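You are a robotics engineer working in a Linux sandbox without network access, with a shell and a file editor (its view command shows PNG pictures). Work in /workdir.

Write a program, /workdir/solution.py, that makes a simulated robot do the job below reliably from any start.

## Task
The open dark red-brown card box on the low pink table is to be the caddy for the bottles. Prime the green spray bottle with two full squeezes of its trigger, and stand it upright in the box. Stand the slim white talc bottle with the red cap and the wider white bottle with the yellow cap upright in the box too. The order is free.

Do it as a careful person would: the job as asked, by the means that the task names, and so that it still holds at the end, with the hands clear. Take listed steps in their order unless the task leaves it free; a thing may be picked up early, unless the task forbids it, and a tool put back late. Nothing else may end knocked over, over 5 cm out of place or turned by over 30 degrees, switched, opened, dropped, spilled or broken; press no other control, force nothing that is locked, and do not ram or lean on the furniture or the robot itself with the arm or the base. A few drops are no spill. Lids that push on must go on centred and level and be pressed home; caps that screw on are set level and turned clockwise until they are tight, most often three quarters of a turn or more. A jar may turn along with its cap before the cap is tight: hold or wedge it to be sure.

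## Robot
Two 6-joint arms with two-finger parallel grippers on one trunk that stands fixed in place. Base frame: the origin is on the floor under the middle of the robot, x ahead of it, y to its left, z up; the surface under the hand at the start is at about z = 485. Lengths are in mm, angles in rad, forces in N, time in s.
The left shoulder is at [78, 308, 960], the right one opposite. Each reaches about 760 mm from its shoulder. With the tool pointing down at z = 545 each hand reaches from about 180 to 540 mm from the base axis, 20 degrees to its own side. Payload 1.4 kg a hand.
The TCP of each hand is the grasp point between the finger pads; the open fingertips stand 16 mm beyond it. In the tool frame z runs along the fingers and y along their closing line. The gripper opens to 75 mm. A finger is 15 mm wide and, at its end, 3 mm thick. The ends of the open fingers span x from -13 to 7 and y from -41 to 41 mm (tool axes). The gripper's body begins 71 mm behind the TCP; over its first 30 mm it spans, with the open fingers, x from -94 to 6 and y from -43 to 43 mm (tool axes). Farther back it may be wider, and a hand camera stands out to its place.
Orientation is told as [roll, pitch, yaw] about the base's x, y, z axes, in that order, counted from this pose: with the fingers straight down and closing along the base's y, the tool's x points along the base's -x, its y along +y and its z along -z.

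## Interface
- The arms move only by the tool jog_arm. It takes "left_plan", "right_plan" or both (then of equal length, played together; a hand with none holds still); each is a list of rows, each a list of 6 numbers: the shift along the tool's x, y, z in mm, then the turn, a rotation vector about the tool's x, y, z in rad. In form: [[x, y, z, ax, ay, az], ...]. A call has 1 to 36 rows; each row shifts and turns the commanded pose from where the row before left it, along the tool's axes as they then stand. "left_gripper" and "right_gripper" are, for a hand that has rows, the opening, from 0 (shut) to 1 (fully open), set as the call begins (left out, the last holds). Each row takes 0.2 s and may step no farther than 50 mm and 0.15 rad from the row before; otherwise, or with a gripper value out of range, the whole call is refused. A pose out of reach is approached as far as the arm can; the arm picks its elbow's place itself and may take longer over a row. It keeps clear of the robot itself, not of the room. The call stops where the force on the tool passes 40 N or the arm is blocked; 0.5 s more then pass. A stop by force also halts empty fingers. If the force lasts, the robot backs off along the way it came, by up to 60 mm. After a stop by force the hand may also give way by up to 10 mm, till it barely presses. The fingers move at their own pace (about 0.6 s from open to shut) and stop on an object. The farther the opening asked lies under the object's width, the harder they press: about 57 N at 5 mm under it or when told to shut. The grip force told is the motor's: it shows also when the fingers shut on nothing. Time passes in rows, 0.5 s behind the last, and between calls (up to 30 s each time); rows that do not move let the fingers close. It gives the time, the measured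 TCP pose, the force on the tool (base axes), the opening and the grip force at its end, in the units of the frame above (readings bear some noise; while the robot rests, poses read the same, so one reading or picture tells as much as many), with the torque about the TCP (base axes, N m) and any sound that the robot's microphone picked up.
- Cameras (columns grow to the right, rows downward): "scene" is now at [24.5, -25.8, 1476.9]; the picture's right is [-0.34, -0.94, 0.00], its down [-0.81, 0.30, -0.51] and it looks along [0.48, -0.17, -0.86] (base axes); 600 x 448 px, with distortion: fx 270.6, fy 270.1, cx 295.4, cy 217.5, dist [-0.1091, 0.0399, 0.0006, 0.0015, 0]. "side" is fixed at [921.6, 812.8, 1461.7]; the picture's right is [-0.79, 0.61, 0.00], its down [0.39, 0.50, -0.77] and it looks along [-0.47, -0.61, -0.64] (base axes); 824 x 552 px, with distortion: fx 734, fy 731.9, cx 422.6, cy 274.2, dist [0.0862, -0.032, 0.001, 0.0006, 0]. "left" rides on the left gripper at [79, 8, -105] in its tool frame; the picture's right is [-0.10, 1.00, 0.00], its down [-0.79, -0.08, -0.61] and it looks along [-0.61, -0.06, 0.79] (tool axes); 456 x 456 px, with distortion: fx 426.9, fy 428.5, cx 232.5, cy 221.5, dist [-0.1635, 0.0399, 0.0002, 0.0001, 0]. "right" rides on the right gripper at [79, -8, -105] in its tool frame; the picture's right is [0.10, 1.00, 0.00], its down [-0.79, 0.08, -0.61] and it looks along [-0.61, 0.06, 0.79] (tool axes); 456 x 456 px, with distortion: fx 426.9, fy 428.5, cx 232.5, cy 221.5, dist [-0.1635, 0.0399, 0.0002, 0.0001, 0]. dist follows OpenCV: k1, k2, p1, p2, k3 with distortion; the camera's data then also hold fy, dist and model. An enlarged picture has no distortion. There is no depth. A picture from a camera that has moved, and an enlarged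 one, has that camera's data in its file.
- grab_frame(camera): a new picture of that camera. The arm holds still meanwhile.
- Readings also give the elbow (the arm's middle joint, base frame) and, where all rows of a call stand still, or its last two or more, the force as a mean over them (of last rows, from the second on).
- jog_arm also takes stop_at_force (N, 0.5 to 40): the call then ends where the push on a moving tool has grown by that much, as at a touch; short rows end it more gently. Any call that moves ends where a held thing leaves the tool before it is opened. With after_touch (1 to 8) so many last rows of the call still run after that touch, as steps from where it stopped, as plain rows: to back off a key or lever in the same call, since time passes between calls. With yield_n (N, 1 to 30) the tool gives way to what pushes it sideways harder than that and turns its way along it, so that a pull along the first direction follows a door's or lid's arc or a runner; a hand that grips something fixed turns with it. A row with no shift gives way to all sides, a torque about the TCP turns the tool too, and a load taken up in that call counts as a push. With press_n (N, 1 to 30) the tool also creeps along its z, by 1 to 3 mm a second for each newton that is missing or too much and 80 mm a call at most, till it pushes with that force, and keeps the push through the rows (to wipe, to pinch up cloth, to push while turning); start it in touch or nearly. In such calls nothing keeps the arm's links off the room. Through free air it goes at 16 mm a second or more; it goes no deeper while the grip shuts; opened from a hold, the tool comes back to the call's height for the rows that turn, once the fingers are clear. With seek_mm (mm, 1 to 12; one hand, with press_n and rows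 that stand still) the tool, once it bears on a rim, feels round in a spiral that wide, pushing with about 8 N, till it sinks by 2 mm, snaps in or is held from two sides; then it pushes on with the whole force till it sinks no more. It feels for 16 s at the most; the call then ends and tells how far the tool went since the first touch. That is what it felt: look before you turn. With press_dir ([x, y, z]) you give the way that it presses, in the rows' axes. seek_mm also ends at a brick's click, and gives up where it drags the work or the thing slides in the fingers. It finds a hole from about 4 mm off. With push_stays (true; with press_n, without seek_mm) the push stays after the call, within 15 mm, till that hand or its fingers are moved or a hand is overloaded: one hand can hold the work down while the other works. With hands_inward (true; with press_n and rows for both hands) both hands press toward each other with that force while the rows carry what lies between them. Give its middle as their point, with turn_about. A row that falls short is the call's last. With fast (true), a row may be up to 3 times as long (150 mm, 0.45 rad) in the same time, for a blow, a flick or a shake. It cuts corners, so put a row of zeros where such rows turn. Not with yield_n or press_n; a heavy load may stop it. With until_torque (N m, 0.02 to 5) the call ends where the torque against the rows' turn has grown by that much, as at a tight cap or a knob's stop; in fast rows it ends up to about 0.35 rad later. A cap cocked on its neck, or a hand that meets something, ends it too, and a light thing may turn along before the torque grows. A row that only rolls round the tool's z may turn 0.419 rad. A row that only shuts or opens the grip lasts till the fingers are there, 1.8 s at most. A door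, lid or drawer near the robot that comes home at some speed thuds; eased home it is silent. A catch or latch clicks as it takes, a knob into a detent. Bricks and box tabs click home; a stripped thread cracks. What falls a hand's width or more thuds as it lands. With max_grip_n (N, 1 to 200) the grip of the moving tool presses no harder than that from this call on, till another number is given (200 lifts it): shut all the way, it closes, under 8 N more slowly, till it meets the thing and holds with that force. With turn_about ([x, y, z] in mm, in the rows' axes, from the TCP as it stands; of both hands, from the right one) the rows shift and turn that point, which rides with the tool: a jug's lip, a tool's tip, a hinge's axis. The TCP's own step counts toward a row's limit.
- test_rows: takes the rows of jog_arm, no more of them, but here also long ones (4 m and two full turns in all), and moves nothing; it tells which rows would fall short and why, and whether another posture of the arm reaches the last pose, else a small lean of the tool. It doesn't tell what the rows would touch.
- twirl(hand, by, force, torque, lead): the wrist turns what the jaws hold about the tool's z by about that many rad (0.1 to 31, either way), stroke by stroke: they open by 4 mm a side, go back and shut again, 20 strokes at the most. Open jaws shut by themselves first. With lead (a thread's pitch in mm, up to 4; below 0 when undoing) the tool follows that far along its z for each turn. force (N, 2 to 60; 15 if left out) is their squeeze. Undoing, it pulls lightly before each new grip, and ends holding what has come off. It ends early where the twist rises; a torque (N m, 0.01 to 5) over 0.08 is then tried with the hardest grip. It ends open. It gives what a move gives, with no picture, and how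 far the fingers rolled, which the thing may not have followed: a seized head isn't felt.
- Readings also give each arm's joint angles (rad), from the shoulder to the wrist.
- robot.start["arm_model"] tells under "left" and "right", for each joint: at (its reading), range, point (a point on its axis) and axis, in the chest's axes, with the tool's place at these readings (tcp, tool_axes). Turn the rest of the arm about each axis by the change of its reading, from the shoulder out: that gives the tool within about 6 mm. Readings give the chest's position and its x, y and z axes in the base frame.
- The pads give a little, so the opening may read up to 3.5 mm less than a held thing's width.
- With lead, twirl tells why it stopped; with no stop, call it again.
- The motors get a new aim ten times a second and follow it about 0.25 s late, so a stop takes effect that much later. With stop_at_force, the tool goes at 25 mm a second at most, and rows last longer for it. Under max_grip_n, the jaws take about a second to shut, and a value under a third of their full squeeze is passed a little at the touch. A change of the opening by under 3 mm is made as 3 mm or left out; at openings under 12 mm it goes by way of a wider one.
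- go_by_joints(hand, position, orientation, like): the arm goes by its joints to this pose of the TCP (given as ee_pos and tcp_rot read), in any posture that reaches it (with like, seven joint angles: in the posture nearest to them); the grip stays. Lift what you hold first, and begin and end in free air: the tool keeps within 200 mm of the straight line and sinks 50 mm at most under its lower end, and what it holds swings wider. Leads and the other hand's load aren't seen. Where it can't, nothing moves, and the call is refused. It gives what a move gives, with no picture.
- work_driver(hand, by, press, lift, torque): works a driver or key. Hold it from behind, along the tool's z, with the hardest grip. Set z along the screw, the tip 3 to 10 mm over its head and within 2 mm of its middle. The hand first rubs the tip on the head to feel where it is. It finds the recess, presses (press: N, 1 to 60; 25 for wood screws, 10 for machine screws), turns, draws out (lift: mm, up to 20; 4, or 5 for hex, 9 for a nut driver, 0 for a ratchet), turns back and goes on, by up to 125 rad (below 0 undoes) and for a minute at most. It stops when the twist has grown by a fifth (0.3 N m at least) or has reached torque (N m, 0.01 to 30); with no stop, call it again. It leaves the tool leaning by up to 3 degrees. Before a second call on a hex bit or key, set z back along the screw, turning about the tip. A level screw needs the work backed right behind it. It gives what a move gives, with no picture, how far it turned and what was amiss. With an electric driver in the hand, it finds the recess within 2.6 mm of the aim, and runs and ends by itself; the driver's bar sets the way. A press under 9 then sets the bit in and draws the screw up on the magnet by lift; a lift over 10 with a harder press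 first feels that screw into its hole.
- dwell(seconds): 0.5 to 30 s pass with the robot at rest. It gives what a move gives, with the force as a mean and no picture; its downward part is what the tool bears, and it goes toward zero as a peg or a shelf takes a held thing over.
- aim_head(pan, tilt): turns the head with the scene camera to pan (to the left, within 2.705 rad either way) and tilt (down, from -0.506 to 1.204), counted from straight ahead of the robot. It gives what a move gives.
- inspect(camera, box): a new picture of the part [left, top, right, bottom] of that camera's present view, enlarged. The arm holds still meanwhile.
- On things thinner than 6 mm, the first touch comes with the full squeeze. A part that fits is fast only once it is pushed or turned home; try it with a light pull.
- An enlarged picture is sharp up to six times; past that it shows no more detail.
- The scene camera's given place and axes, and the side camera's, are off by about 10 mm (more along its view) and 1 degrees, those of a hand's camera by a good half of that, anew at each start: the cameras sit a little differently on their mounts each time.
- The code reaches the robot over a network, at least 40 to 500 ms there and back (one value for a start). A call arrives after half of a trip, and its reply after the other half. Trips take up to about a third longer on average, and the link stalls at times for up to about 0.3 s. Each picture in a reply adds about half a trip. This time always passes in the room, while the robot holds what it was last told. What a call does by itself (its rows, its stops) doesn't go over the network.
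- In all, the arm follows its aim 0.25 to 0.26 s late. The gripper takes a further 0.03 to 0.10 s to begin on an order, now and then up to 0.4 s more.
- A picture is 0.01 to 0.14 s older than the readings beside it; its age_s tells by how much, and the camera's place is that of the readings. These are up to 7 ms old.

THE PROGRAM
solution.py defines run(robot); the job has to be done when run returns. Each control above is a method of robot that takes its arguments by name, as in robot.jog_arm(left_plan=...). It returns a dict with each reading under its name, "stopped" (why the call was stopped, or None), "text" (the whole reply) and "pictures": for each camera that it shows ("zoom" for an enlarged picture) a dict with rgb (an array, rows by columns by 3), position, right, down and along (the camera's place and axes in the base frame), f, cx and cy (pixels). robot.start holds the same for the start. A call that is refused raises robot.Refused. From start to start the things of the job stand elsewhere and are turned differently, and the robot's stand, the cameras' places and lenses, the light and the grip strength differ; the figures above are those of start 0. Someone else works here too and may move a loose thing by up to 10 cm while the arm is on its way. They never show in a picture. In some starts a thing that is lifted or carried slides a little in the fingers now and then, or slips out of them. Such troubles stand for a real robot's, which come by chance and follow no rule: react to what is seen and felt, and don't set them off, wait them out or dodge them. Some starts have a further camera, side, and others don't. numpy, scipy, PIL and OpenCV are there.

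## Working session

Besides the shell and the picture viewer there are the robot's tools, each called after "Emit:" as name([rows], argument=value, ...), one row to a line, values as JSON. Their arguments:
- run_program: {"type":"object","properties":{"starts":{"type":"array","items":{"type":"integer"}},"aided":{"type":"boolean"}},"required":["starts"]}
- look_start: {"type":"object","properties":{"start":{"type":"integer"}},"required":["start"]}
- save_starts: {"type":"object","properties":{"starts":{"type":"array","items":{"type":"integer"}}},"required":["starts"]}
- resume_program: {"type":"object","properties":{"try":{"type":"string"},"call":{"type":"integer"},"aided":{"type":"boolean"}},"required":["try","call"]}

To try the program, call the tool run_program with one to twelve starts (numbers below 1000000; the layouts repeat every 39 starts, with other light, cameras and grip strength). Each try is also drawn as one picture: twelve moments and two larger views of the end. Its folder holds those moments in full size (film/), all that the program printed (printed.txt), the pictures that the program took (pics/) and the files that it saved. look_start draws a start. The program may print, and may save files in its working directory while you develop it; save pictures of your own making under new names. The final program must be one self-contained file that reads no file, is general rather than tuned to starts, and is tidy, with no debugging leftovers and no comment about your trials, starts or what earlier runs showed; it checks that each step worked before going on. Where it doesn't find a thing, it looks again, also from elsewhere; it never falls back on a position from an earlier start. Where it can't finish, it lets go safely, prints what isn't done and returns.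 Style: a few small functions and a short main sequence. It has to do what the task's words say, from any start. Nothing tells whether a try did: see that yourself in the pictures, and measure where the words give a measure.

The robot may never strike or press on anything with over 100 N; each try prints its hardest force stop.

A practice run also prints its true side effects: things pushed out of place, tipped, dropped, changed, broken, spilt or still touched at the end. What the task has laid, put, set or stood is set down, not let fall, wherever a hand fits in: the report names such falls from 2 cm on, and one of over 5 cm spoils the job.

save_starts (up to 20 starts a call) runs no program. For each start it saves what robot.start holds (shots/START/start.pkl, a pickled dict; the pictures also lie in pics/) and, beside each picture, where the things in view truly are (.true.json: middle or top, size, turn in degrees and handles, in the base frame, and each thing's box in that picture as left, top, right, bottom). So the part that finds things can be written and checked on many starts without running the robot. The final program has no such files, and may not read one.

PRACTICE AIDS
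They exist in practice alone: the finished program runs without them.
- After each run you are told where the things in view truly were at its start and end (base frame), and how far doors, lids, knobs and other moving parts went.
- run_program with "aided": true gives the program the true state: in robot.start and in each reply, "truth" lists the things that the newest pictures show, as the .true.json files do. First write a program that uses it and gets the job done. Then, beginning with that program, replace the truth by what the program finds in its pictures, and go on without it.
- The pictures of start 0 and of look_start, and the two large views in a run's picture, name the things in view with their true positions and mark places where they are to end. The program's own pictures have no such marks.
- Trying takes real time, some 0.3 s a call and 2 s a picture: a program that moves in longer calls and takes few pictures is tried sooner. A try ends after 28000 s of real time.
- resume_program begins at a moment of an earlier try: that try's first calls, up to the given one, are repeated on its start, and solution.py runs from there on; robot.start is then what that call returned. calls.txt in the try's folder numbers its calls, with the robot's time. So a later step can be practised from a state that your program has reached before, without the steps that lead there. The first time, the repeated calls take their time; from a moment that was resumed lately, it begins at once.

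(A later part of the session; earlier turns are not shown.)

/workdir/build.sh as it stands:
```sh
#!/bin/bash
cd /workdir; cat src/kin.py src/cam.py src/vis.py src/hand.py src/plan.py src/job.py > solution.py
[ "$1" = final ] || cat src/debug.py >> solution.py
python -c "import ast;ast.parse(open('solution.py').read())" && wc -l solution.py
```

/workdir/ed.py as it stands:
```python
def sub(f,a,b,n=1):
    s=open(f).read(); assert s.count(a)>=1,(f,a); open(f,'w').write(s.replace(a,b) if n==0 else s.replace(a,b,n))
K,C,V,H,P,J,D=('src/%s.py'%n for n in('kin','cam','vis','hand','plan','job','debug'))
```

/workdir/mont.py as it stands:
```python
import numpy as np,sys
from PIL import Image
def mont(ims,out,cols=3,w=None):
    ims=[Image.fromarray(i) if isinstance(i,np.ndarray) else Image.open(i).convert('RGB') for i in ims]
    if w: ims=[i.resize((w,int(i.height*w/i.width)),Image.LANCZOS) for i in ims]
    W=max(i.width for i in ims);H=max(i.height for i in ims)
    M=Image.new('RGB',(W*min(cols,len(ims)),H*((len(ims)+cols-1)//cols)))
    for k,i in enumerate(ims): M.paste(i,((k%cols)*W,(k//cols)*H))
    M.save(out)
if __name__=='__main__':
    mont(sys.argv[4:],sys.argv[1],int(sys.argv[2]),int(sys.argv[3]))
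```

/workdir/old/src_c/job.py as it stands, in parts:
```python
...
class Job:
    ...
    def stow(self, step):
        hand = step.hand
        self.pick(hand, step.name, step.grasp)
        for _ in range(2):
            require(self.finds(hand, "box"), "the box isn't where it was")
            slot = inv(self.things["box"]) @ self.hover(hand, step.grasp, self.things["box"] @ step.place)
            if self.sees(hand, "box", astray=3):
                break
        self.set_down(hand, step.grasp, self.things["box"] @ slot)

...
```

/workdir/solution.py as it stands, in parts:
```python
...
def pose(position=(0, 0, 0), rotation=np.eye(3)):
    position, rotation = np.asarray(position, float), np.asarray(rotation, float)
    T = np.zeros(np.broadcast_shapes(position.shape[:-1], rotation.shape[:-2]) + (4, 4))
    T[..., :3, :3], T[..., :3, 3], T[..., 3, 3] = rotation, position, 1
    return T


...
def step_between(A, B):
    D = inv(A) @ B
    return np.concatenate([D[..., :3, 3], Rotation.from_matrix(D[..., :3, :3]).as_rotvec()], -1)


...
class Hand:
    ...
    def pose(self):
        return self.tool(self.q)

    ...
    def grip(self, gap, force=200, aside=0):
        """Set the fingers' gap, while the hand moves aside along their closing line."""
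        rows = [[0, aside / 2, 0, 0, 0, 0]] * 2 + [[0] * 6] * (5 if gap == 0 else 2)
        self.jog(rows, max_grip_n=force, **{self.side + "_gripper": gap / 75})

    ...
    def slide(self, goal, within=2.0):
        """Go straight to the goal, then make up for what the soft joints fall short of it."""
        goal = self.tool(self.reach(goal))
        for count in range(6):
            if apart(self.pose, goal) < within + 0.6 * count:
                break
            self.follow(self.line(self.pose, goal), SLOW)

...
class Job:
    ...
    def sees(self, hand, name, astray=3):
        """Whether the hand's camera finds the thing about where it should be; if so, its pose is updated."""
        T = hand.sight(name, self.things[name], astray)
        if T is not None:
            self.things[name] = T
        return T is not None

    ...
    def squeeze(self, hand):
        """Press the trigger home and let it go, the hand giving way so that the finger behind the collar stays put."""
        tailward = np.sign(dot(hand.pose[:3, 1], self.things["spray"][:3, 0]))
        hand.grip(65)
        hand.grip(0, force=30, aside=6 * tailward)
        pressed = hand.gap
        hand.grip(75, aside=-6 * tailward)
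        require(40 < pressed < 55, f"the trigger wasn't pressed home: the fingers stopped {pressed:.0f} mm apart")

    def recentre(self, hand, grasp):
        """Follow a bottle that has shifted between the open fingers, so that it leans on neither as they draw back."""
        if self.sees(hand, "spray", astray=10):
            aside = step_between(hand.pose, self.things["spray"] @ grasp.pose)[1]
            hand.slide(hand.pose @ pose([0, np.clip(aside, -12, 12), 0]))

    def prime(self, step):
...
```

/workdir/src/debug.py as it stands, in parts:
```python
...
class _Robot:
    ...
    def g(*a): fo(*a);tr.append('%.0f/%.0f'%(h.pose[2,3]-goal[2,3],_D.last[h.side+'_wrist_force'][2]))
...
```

```bash
cd /workdir; for d in runs/059_*; do echo "== $d"; awk '/ grip/{g=$0} /CENTRE/{print "   " substr(g,12,40) " | " substr(p,12,45) " " substr(p,index(p,"err")); print substr($0,12)} /sight/{p=$0}' $d/log.txt | cut -c1-200; done; grep -h -A22 "STEP.*wide.* z1[0-9][0-9]" runs/059_*/log.txt | grep -E "STEP|grip|hold" | cut -c1-120
```

```text
== runs/059_start140
    grip 46.6 28.6 trig 20.0 |  sight 49 r spray  q 0.53 m 1.5 s 1.5 [-9.    err [20.7  0.6] yaw 2
CENTRE r t78 h55 z146 (x -8 y 0 z 1 yaw -3 lean 0) moved [-7.5 -1.6 -2.1] (x -7 y -1 z 0 yaw -3 lean 1) out (x -7 y -1 z 0 yaw -2 lean 1)
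    grip 47.2 27.8 trig 20.0 |  sight 55 r spray  q 0.56 m 0.2 s 1.5 [-2.    err [20.5 -0.5] yaw 4
CENTRE r t78 h56 z147 (x -2 y 1 z 0 yaw 1 lean 0) moved [ 0.4 -0.3 -0.3] (x -2 y 1 z 0 yaw 1 lean 0) out (x -2 y -0 z 0 yaw 2 lean -0)
== runs/059_start173
    grip 52.4 26.7 trig 20.0 |  sight 35 l spray  q 0.39 m 0.3 s 1.5 [-2.4   err [30.7  0.8] yaw 3
CENTRE l t90 h44 z144 (x -4 y -4 z -1 yaw 1 lean -0) moved [0.5 0.8 1. ] (x -4 y -4 z -1 yaw 1 lean -0) out (x -4 y -4 z -1 yaw 1 lean -0)
    grip 51.6 26.2 trig 20.0 |  sight 41 l spray  q 0.41 m 0.7 s 1.4 [-5.1   err [30.3 -0.5] yaw 3
CENTRE l t89 h43 z142 (x -6 y -1 z 0 yaw 2 lean 0) moved [0.7 0.8 0.8] (x -6 y -1 z 0 yaw 2 lean 0) out (x -6 y -1 z 0 yaw 2 lean 0)
== runs/059_start193
    grip 45.7 28.1 trig 20.0 |  sight 73 l spray  q 0.41 m 5.4 s 1.9 [-0.8   err [ 4.  -2.7] yaw 2
CENTRE l t78 h57 z147 (x -8 y -1 z 1 yaw 0 lean -1) moved [-6.3 -0.8 -0.7] (x -10 y -2 z 1 yaw 1 lean 1) out (x -10 y -6 z 0 yaw 1 lean 1)
    grip 47.9 28.7 trig 20.0 |  sight 79 l spray  q 0.44 m 2.9 s 1.8 [ 0.1   err [ 2.6 -4.9] yaw 4
CENTRE l t78 h61 z147 (x -6 y 0 z 0 yaw -1 lean -0) moved [-5.7 -0.3 -0.7] (x -4 y -4 z 0 yaw 2 lean -0) out (x -3 y -5 z -1 yaw 4 lean -1)
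== runs/059_start448
    grip 47.0 27.5 trig 20.0 |  sight 43 r spray UNSEEN q 0.21 m 2.7 s 1.8 [ err [-5.9 17. ] yaw -6
CENTRE r t77 h-60 z147 (x -9 y -0 z 0 yaw 3 lean -0) moved [-0.2  0.4 -0. ] (x -9 y -0 z 0 yaw 3 lean -0) out (x -9 y 2 z -1 yaw 1 lean 0)
    grip 51.8 27.9 trig 20.0 |  sight 49 r spray  q 0.41 m 2.3 s 1.7 [-0.1 - err [-4.4 10.3] yaw -1
CENTRE r t78 h-59 z149 (x -7 y -0 z 1 yaw -3 lean 0) moved [-4.2 -0.  -0.2] (x -7 y 1 z 1 yaw -3 lean 1) out (x -7 y 2 z 0 yaw -3 lean 1)
== runs/059_start554
    grip 48.8 25.9 trig 20.0 |  sight 39 l spray  q 0.50 m 1.1 s 1.4 [-6.7   err [-2.9  5.4] yaw 0
CENTRE l t90 h55 z147 (x -10 y -2 z 1 yaw 1 lean -1) moved [-3.8  1.1  2.7] (x -12 y -4 z 0 yaw 1 lean -1) out (x -12 y -4 z 0 yaw 1 lean -1)
    grip 47.8 27.4 trig 20.0 |  sight 45 l spray  q 0.46 m 1.8 s 1.4 [-5.6 1 err [-0.3  3.4] yaw 0
CENTRE l t89 h54 z145 (x -11 y 0 z 1 yaw 0 lean -2) moved [-5.3 -0.1  2.8] (x -15 y -1 z 0 yaw 0 lean 0) out (x -15 y -1 z 0 yaw 0 lean 0)
== runs/059_start625
    grip 51.3 30.0 trig 20.0 |  sight 61 l spray  q 0.48 m 0.5 s 1.6 [-3.8   err [24.2 -5.1] yaw 2
CENTRE l t78 h-65 z147 (x -6 y 2 z 0 yaw -2 lean -0) moved [-2.9 -0.  -1.3] (x -5 y 3 z 0 yaw -3 lean 1) out (x -5 y 3 z 0 yaw -2 lean 1)
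    grip 49.0 28.6 trig 20.0 |  sight 73 l spray  q 0.33 m 4.7 s 0.4 [-2.2   err [24.5 -9.6] yaw -0
CENTRE l t-62 h111 z157 (x -8 y 1 z 0 yaw 0 lean 0) moved [ 0.2 -0.8  0.5] (x -8 y 1 z 0 yaw 0 lean 0) out (x -8 y 1 z 0 yaw 0 lean 0)
== runs/059_start628
    grip 47.0 28.8 trig 20.0 |  sight 40 l spray  q 0.45 m 2.1 s 0.3 [ 6.1 - err [-43.5   7.8] yaw 2
CENTRE l t-63 h-130 z162 (x -8 y 1 z 2 yaw 0 lean -4) moved [-8.3 -0.4  1. ] (x -14 y 1 z 0 yaw 0 lean -1) out (x -16 y 8 z 0 yaw -12 lean -2)
    grip 48.1 29.2 trig 20.0 |  sight 46 l spray  q 0.43 m 0.5 s 0.4 [ 2.5 - err [-46.5  10.8] yaw 4
CENTRE l t-63 h-139 z162 (x -3 y -0 z 1 yaw -1 lean 0) moved [-6.7 -0.1 -0.4] (x -4 y 1 z 0 yaw -1 lean 1) out (x -4 y 1 z 0 yaw -1 lean 1)
== runs/059_start9
    grip 45.6 19.2 trig 20.0 |  sight 45 l spray  q 0.46 m 2.4 s 1.6 [-9.7 - err [16.5 -6.2] yaw -1
CENTRE l t78 h-39 z145 (x -9 y -2 z 0 yaw 2 lean -1) moved [-6.  -1.1  1.2] (x -10 y -1 z 0 yaw -1 lean -1) out (x -9 y 2 z -1 yaw -2 lean 0)
    grip 51.8 26.8 trig 20.0 |  sight 51 l spray  q 0.49 m 1.2 s 1.7 [-6.8 - err [17.8 -6.2] yaw -0
CENTRE l t78 h-41 z151 (x -6 y 2 z 0 yaw -3 lean 0) moved [-6.  -1.7 -0.5] (x -5 y 3 z 0 yaw -6 lean 0) out (x -4 y 6 z -1 yaw -6 lean 0)
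  72   159 STEP 10s stow wide r t50 h20 z120
  88   196  grip 26.2 54.3 trig -0.0
  92   201  hold 22 wide q 0.55 m 0.1 [-0.2  0.2  0.5] [ 0.  -0.5  0. ] gap 26.2
  96   212  hold 23 wide q 0.66 m 0.1 [-0.3  0.   0.4] [ 0.  -0.9  0. ] gap 26.2
 102   224  hold 25 wide q 0.71 m 0.4 [-0.5  0.1  0.7] [ 0.1 -0.2 -0. ] gap 26.2
  56   138 STEP 29s stow wide r t70 h-64 z118
  82   235 STEP 65s stow wide r t40 h-63 z121
  98   299  grip 26.5 59.7 trig -0.0
 102   306  hold 28 wide q 0.68 m 0.7 [-0.7 -0.3 -2.7] [ 0.  -0.6  0. ] gap 26.5
 106   316  hold 29 wide q 0.64 m 0.7 [ 0.7 -0.2 -1.2] [ 0.  -0.1 -0. ] gap 26.5
 110   327  hold 31 wide q 0.70 m 0.3 [-0.5  0.1  0.6] [-0.  -0.   0.1] gap 26.5
  25    43 STEP 48s stow wide r t60 h-35 z119
  40    92  grip 26.6 55.6 trig -0.0
  44    97  hold 12 wide q 0.66 m 1.5 [ 0.2  0.2 -1.8] [-0.   6.3  0. ] gap 26.4
  50   106  hold 13 wide q 0.40 m 0.8 [ 0.6  0.3 -1.1] [ 0.   3.5 -0.1] gap 26.5
  55   116  hold 15 wide q 0.67 m 0.6 [-0.9 -0.   0.2] [-0.   7.4 -0. ] gap 26.4
  64   162 STEP 12s stow wide l t50 h-6 z120
  79   203  grip 26.8 50.6 trig -0.0
  83   210  hold 22 wide q 0.59 m 0.4 [-2.5 -0.2 -1.5] [ 0.  -3.9  0. ] gap 26.4
  87   223  hold 23 wide q 0.56 m 0.5 [ 0.1  0.3 -1.1] [ 0.1 -3.2 -0.1] gap 26.4
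  91   233  hold 25 wide q 0.63 m 0.2 [-0.4 -0.6 -0.4] [ 0.  -3.2 -0. ] gap 26.4
```

```bash
cd /workdir && grep -E "STEP|TROUBLE|lower|lean|hold|ABS" runs/059_start625/log.txt | cut -c1-210 | sed -n 1,60p
```

```text
  17    46 STEP 70s stow talc r t40 h51 z83
  35   108  hold 10 talc q 0.49 m 0.3 [ 1.1 -0.1  0.6] [ 0.1 -2.1 -0.1] gap 28.9
  35   108   way r talc r t40 h-9 z159 [603. -33.] room [30, 37, 26] slid 14 lean 1 foot 198 2.8s
  39   122  hold 11 talc q 0.54 m 0.7 [-3.3  0.3 -2.8] [-0.2  0.5  0.2] gap 28.9
  54   142  lower r t40 h-9 z89 72/4 62/2 50/4 41/4 30/4 20/4 17/3 13/6 10/4 4/4 1/6 -0/-1 -1/6 -> -1 xy [2.6 3.1] gap 28.9
  55   142  lean z 5 4 deg
  55   142 ABS talc r t40 h-9 z89 [7.1 0.3]
  64   162 STEP 12s stow wide l t50 h-6 z120
  83   210  hold 22 wide q 0.59 m 0.4 [-2.5 -0.2 -1.5] [ 0.  -3.9  0. ] gap 26.4
  83   210   way l wide l t50 h41 z203 [614.  59.] room [33, 33, 25] slid 14 lean 4 foot 161 2.4s
  87   223  hold 23 wide q 0.56 m 0.5 [ 0.1  0.3 -1.1] [ 0.1 -3.2 -0.1] gap 26.4
  87   223   way l wide l t30 h23 z161 [484. -30.] room [25, 41, 39] slid 11 lean 21 foot 134 2.5s
  91   233  hold 25 wide q 0.63 m 0.2 [-0.4 -0.6 -0.4] [ 0.  -3.2 -0. ] gap 26.4
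  91   233   way l wide l t51 h42 z203 [614.  59.] room [42, 39, 25] slid 14 lean 21 foot 138 2.5s
 107   260  lower l t51 h42 z128 65/3 56/2 46/2 36/-1 26/3 17/4 12/4 8/3 4/2 1/2 1/2 0/2 -> 0 xy [ 2.8 -1.2] gap 26.4
 108   260  lean z 5 2 deg
 108   260 ABS wide l t51 h42 z128 [ 3.4 -1. ]
 117   281 STEP 3s shift spray l t-15 h-118 z207 askew 15
 132   314  hold 35 spray q 0.43 m 14.8 [ 7.1 -0.9 -9.4] [-0.2  9.   0. ] gap 24.1
 132   314   way l spray l t-15 h36 z281 [393.  62.] room [68, 57, 71] slid 142 lean 0 foot 75 1.9s
 134   324  hold 36 spray q 0.52 m 13.2 [ 6.4 -1.2 -6.5] [-0.4  9.2  0.3] gap 24.1
 142   336  lower l t-15 h36 z206 68/-4 59/-3 47/-3 40/-4 31/-4 31/2 30/6 -> 30 xy [-1.3 -2.5] gap 23.9
 143   336  lean z 2 -1 deg
 143   336 ABS spray l t-15 h36 z206 [ 12.6 -11.7]
 146   341  hold 38 spray q 0.54 m 12.9 [ 6.4 -1.2 -6.9] [-0.3  9.   0.1] gap 23.9
 150   347  hold 40 spray q 0.43 m 1.3 [ 0.3  0.6 -5.2] [-0.4  3.1  0. ] gap 23.9
 150   347   way l spray l t-14 h-25 z298 [392.  71.] room [93, 71, 71] slid 138 lean 1 foot 97 2.6s
 160   367  lower l t-14 h-25 z223 66/-3 57/-3 44/-3 34/-4 26/-1 16/-2 16/-2 16/-2 -> 16 xy [-0.8  0.4] gap 23.9
 161   367  lean z 1 0 deg
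 161   367 ABS spray l t-14 h-25 z223 [  3.7 -10.3]
 172   391 STEP 3s shift spray r t-15 h-109 z207 askew 0
 188   430  hold 51 spray q 0.61 m 3.3 [-5.2  0.3  6.9] [ 0.2 -5.7 -0.2] gap 23.8
 188   430   way r spray r t-15 h-62 z279 [ 350. -117.] room [66, 66, 71] slid 96 lean 1 foot 75 2.0s
 190   435  hold 52 spray q 0.50 m 1.4 [-0.9  1.1  2.6] [ 0.6 -0.  -0.3] gap 23.8
 203   453  lower r t-15 h-62 z210 67/-3 55/-4 46/-6 36/-6 25/-2 15/-1 12/-2 8/-3 4/-2 1/-2 1/1 1/2 -> 1 xy [1.2 0.3] gap 23.8
 204   453  lean z 1 1 deg
 204   453 ABS spray r t-15 h-62 z210 [12.9 -2.5]
 212   469 STEP 3s prime spray l t78 h-65 z152 askew 0
 236   516 CENTRE l t78 h-65 z147 (x -6 y 2 z 0 yaw -2 lean -0) moved [-2.9 -0.  -1.3] (x -5 y 3 z 0 yaw -3 lean 1) out (x -5 y 3 z 0 yaw -2 lean 1)
 237   516 TROUBLE the spray bottle is out of reach that way
 251   555 STEP 3s prime spray l t-63 h109 z163 askew 0
 275   612 CENTRE l t-62 h111 z157 (x -8 y 1 z 0 yaw 0 lean 0) moved [ 0.2 -0.8  0.5] (x -8 y 1 z 0 yaw 0 lean 0) out (x -8 y 1 z 0 yaw 0 lean 0)
 280   624 STEP 2s shift spray r t-15 h-69 z207 askew 0
 297   661  hold 81 spray q 0.53 m 2.0 [-2.6 -0.9  3.4] [-0.5 -0.7  0.1] gap 23.8
 297   661   way r spray r t-15 h28 z279 [ 353. -121.] room [70, 59, 71] slid 103 lean 1 foot 75 1.6s
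 299   669  hold 82 spray q 0.63 m 3.6 [-4.7  1.2  5.3] [ 0.3 -5.9  0. ] gap 23.8
 310   684  lower r t-14 h28 z201 69/-3 60/-2 51/-3 41/-4 31/-3 20/-6 17/-3 12/-2 9/-3 8/-1 7/-1 -> 7 xy [-0.3 -0.6] gap 23.8
 311   684  lean z 1 1 deg
 311   684 ABS spray r t-14 h28 z201 [12.9 -2.9]
 318   699 STEP 1s stow spray l t50 h-67 z202 askew 0
 340   745  hold 92 spray q 0.56 m 0.8 [ 0.9 -0.5  2.4] [-0.1  0.9  0.1] gap 23.8
 340   745   way l spray l t49 h2 z281 [677.  -4.] room [75, 37, 7] slid 7 lean 9 foot 199 2.1s
 346   766  hold 93 spray q 0.59 m 0.3 [ 0.4  0.3 -0.6] [0.1 0.  0.2] gap 23.8
 358   783  lower l t49 h1 z206 68/-2 56/-3 45/-3 36/-3 27/-2 15/-2 13/0 10/-2 7/-4 6/-1 6/0 -> 6 xy [ 2.7 -2.3] gap 23.8
 359   783  lean z 5 1 deg
 359   783 ABS spray l t49 h1 z206 [-9.3 -5. ]
 367   803 STEP 0s None
```

```bash
cd /workdir && d=runs/059_start625; python mont.py /tmp/a.png 4 380 $d/v34.jpg $d/v35.jpg $d/v36.jpg $d/v38.jpg runs/059_start628/v40.jpg runs/059_start173/v35.jpg runs/059_start448/v43.jpg runs/059_start9/v45.jpg; for s in 628 173 9 140; do grep -B6 CENTRE runs/059_start$s/log.txt | grep sight | cut -c12-150; echo; done
```

```text
 sight 36 l spray  q 0.51 m 0.6 s 0.6 [1.2 0.  2.6] [ 0.   1.1 -0.3] E [-0.1  0.6 -1.1  1.8  0.3 -0.9] [-36.    6.1  -0.2] err [-38.8   6.9
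 sight 37 l spray  q 0.48 m 0.7 s 0.4 [-2.8  1.7 -0.5] [0.1 0.8 0.7] E [-0.3  0.5 -1.2  1.6  0.5 -1. ] [-35.4   5.6   0.1] err [-39.3   7.4
 sight 40 l spray  q 0.45 m 2.1 s 0.3 [ 6.1 -2.2 -0.7] [-0.4 -2.2  1.2] E [-0.2  0.6 -1.1  2.   0.5 -0.5] [-35.7   5.4   0.2] err [-43.5   
 sight 42 l spray  q 0.51 m 7.0 s 0.5 [11.6 -7.4  2.2] [  0.2   1.3 -13.2] E [ 0.   0.6 -1.   1.8  0.2 -1.2] [-38.2   7.1  -0.2] err [-43.5
 sight 43 l spray  q 0.50 m 0.4 s 0.4 [-3.1  1.7 -1.7] [-0.1  0.9  0. ] E [ 0.1  0.6 -1.   1.5  0.6 -1.3] [-37.9   6.5   0.6] err [-44.7  1
 sight 46 l spray  q 0.43 m 0.5 s 0.4 [ 2.5 -3.7 -1.9] [-0.6 -0.5  1.2] E [ 0.1  0.6 -1.   1.4  0.9 -1. ] [-38.8   7.5   1.3] err [-46.5  1

 sight 31 l spray  q 0.49 m 5.2 s 1.5 [-9.7 -2.   3.7] [-2.5 -0.8  3.6] E [ 0.7  0.2  0.   3.8 -1.   1. ] [41.1  0.9 -1.1] err [30.2  1.6] 
 sight 32 l spray  q 0.38 m 0.9 s 1.6 [1.6 1.2 2.8] [-0.3  0.1  0.7] E [ 0.6  0.3  0.1  3.8 -1.2  1. ] [40.7  0.8 -1.9] err [30.5  2. ] yaw
 sight 35 l spray  q 0.39 m 0.3 s 1.5 [-2.4  3.7 -1.4] [-0.2  0.3  0.4] E [ 0.6  0.3  0.1  3.7 -1.2  1.1] [40.9  0.5 -1.8] err [30.7  0.8] 
 sight 37 l spray  q 0.54 m 0.3 s 1.6 [-0.2 -2.3  0.7] [-0.7 -0.   0.9] E [ 0.6  0.3  0.1  3.8 -1.2  1.3] [41.   0.8 -1.9] err [30.3 -0.6] 
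 sight 38 l spray  q 0.41 m 0.3 s 1.6 [ 0.7  4.  -1.1] [ 0.3  0.2 -1.5] E [ 0.6  0.3  0.   3.7 -1.2  1.2] [40.7 -0.1 -1.8] err [31.1  2.1] 
 sight 41 l spray  q 0.41 m 0.7 s 1.4 [-5.1  3.6 -0.3] [-0.1  0.7  2.1] E [ 0.6  0.2 -0.   3.5 -1.3  1.3] [41.8 -0.5 -2.5] err [30.3 -0.5] 

 sight 41 l spray  q 0.48 m 2.3 s 1.8 [0.2 0.1 6.5] [-1.1 -1.6 -2.4] E [0.3 0.  0.2 3.1 1.1 3.1] [19.5 -1.1  0.6] err [16.8 -5. ] yaw 1
 sight 42 l spray  q 0.43 m 1.9 s 1.9 [-3.7 -1.5  1.3] [-0.4  0.  -2.3] E [0.6 0.1 0.3 3.1 1.7 3. ] [18.9 -2.5  0.7] err [15.8 -5.2] yaw -0
 sight 45 l spray  q 0.46 m 2.4 s 1.6 [-9.7 -5.3  2.7] [0.8 0.6 0.6] E [0.7 0.2 0.3 2.9 1.5 3.2] [20.1 -1.8 -1.2] err [16.5 -6.2] yaw -1
 sight 47 l spray  q 0.50 m 1.3 s 1.6 [ 4.4  5.  -1.4] [ 0.  -0.3 -5.2] E [0.8 0.2 0.3 2.8 1.5 3. ] [19.  -3.4 -0.4] err [19.7 -6.1] yaw -2
 sight 48 l spray  q 0.47 m 2.2 s 2.0 [-3.5 -1.9  2.6] [ 0.7 -1.6  2. ] E [0.8 0.2 0.3 2.9 1.2 2.6] [20.9 -2.8 -1.8] err [16.2 -7.2] yaw -0
 sight 51 l spray  q 0.49 m 1.2 s 1.7 [-6.8 -2.9 -1. ] [ 0.6  0.2 -4.4] E [0.9 0.2 0.3 2.6 1.3 2.5] [21.5 -2.2 -2. ] err [17.8 -6.2] yaw -0

 sight 45 r spray  q 0.50 m 0.7 s 1.7 [ 4.2 -1.1 -0.9] [-0.1 -0.7  1.2] E [ 0.6 -0.4 -0.5  0.7 -1.2  0. ] [16.6 -5.6 -0.1] err [20.3 -1. ] 
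 sight 46 r spray  q 0.51 m 3.5 s 1.9 [-0.3  1.4  1.9] [-0.3  0.5  3.4] E [ 0.1 -0.4 -0.5  0.5 -1.6 -0. ] [13.6 -3.2 -0.6] err [20.4 -1.1] 
 sight 49 r spray  q 0.53 m 1.5 s 1.5 [-9.   2.   1.8] [-0.6  0.3 -2.1] E [ 0.  -0.3 -0.5  0.5 -1.4 -0.2] [14.9 -3.4 -2.1] err [20.7  0.6] 
 sight 51 r spray  q 0.53 m 1.7 s 1.7 [ 2.1 -4.4 -1.9] [-0.4 -0.4  6.7] E [-0.1 -0.3 -0.5  0.7 -1.1 -0.1] [14.4 -1.5 -1.7] err [20.9 -1.9] 
 sight 52 r spray  q 0.54 m 0.5 s 2.0 [-1.8  1.  -0.6] [-0.3  0.6 -3.1] E [-0.1 -0.4 -0.5  0.5 -1.  -0.3] [14.8 -2.2 -1.9] err [19.9 -0.8] 
 sight 55 r spray  q 0.56 m 0.2 s 1.5 [-2.   2.   1.3] [-0.   0.1 -0.3] E [-0.1 -0.3 -0.5  0.6 -0.9 -0.4] [15.5 -2.5 -2.6] err [20.5 -0.5] 
```

View /tmp/a.png

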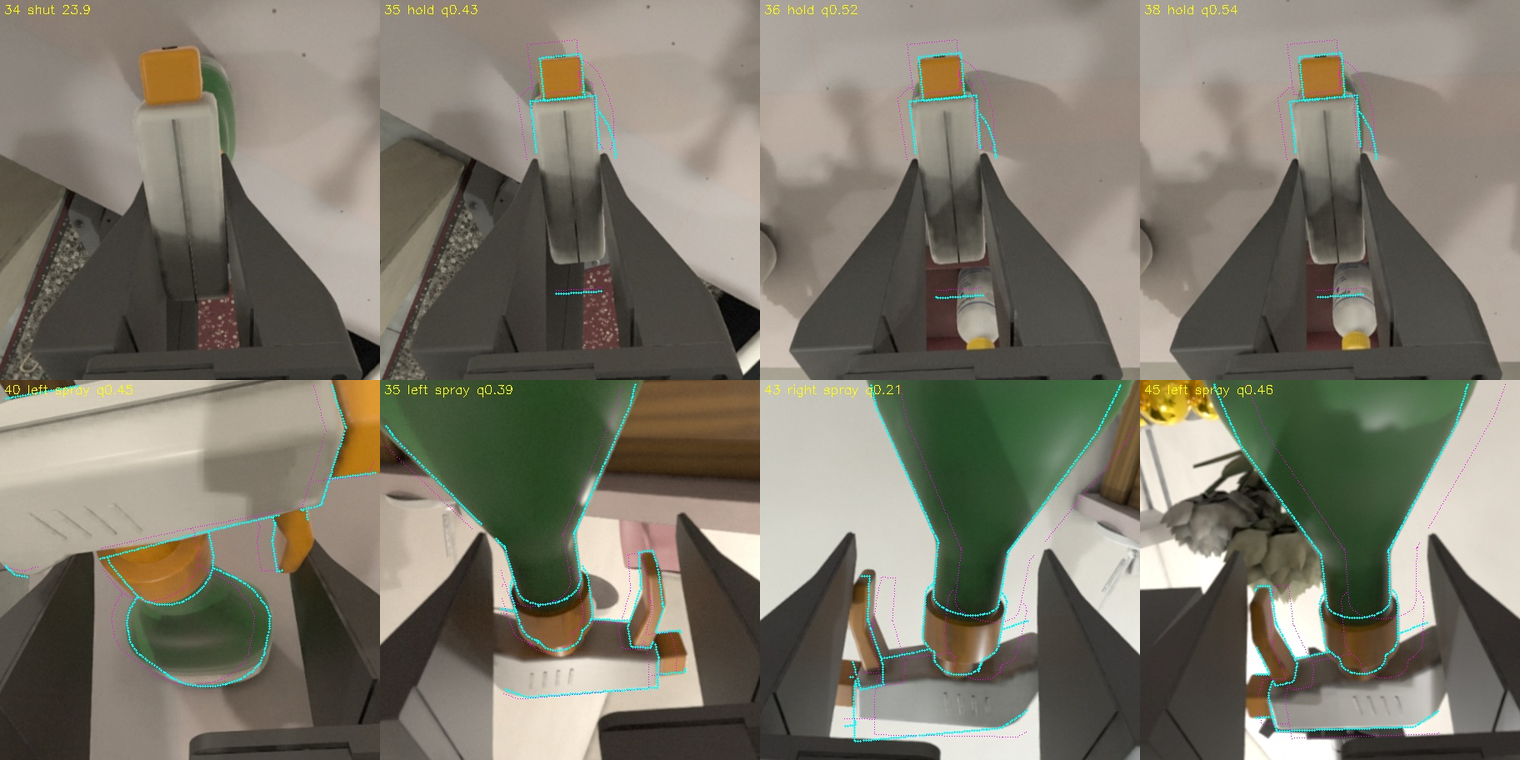

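```bash
cd /workdir && python - <<'EOF'
import glob,re,numpy as np
R=[];G=[];A=[]
for f in sorted(glob.glob('runs/03[3-7]*/log.txt')+glob.glob('runs/04[79]*/log.txt')+glob.glob('runs/05*/log.txt')):
    step=None
    for l in open(f):
        s=l[11:]
        if s.startswith('STEP'): step=s.split()[2:];first=True
        if step and len(step)>5 and step[1]=='spray' and step[0]!='prime' and int(step[5][1:])>190:
            if s.startswith(' lower') and '->' in s and first: R.append(int(s.split('->')[1].split()[0]));first=False
            if s.startswith(' grip'): G.append((float(s.split()[1]),f[5:17],step[3]))
            if s.startswith(' at'): A.append(float(re.search(r'\[([^]]*)\]',s)[1].split()[2]))
print(len(R),np.percentile(R,[0,2,10,25,50,75,90,98,100]))
print(np.percentile(A,[0,2,10,50,90,98,100]))
print(len(G),[g for g in G if g[0]>25.5])
EOF
sed -n 150,215p runs/053_start613/calls.txt | grep -v jog | tr '\n' ';'
```

```text
122 [-11.    -8.    -4.    -1.75   1.5    6.     9.    27.48  56.  ]
[-1.9   -1.234 -0.9    0.05   0.8    1.334  1.8  ]
148 [(31.9, '047_start456', 't30')]
152 331.3 s grab_frame;156 337.4 s grab_frame;167 361.8 s aim_head;168 362.2 s inspect;171 370.0 s grab_frame;173 374.7 s grab_frame;174 377.7 s grab_frame;176 383.3 s grab_frame;178 386.7 s grab_frame;180 393.3 s grab_frame;183 398.4 s grab_frame;188 409.4 s grab_frame;191 414.2 s grab_frame;208 442.6 s grab_frame;211 450.9 s aim_head;212 451.2 s inspect;215 458.9 s grab_frame;
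```

```bash
cd /workdir && python - <<'EOF'
from ed import *
sub(J,'''        if self.sees(hand, "spray", astray=10):
            aside = step_between(hand.pose, self.things["spray"] @ grasp.pose)[1]
            hand.slide(hand.pose @ pose([0, np.clip(aside, -12, 12), 0]))
''','''        for _ in range(2):
            if self.sees(hand, "spray", astray=10):
                aside = step_between(hand.pose, self.things["spray"] @ grasp.pose)[1]
                hand.slide(hand.pose @ pose([0, np.clip(aside, -10, 10), 0]))
''')
sub(J,'hand.grip(75, aside=-6 * tailward)','hand.grip(75, aside=-9 * tailward)')
EOF
./build.sh final; diff solution.py old/solution_054_final.py; awk 'length>125' solution.py | wc -l
cat > check.py <<'EOF'
import sys,glob
for d in sorted(glob.glob('runs/%s_*'%sys.argv[1])):
    print(d[5:], open(d+'/printed.txt').read().replace('\n',' | ')[:300])
EOF
```

```text
1305 solution.py
783c783
<     "wide": grasps(79, 45, 75, TILTS) + grasps(122, 28, 58, LOW_TILTS, short=3, cost=2),
---
>     "wide": grasps(79, 45, 75, TILTS) + grasps(126, 28, 58, LOW_TILTS, short=3, cost=2),
1111c1111
<         """The first step of a plan for the bottles that are left; one in the box is moved only if that lets all in."""
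---
>         """The first step of a plan for the bottles that are left; if need be, one in the box is moved for them."""
1115d1114
<             bound = 2 * TOO_DEAR if more else np.inf
1117c1116
<                 if step := self.layout.plan(names + more, self.squeezes < SQUEEZES, bound)[1]:
---
>                 if step := self.layout.plan(names + more, self.squeezes < SQUEEZES)[1]:
1155c1154
<         hand.grip(75, aside=-9 * tailward)
---
>         hand.grip(75, aside=-6 * tailward)
1158,1164d1156
<     def recentre(self, hand, grasp):
<         """Follow a bottle that has shifted between the open fingers, so that it leans on neither as they draw back."""
<         for _ in range(2):
<             if self.sees(hand, "spray", astray=10):
<                 aside = step_between(hand.pose, self.things["spray"] @ grasp.pose)[1]
<                 hand.slide(hand.pose @ pose([0, np.clip(aside, -10, 10), 0]))
< 
1171d1162
<             self.recentre(step.hand, step.grasp)
0
```

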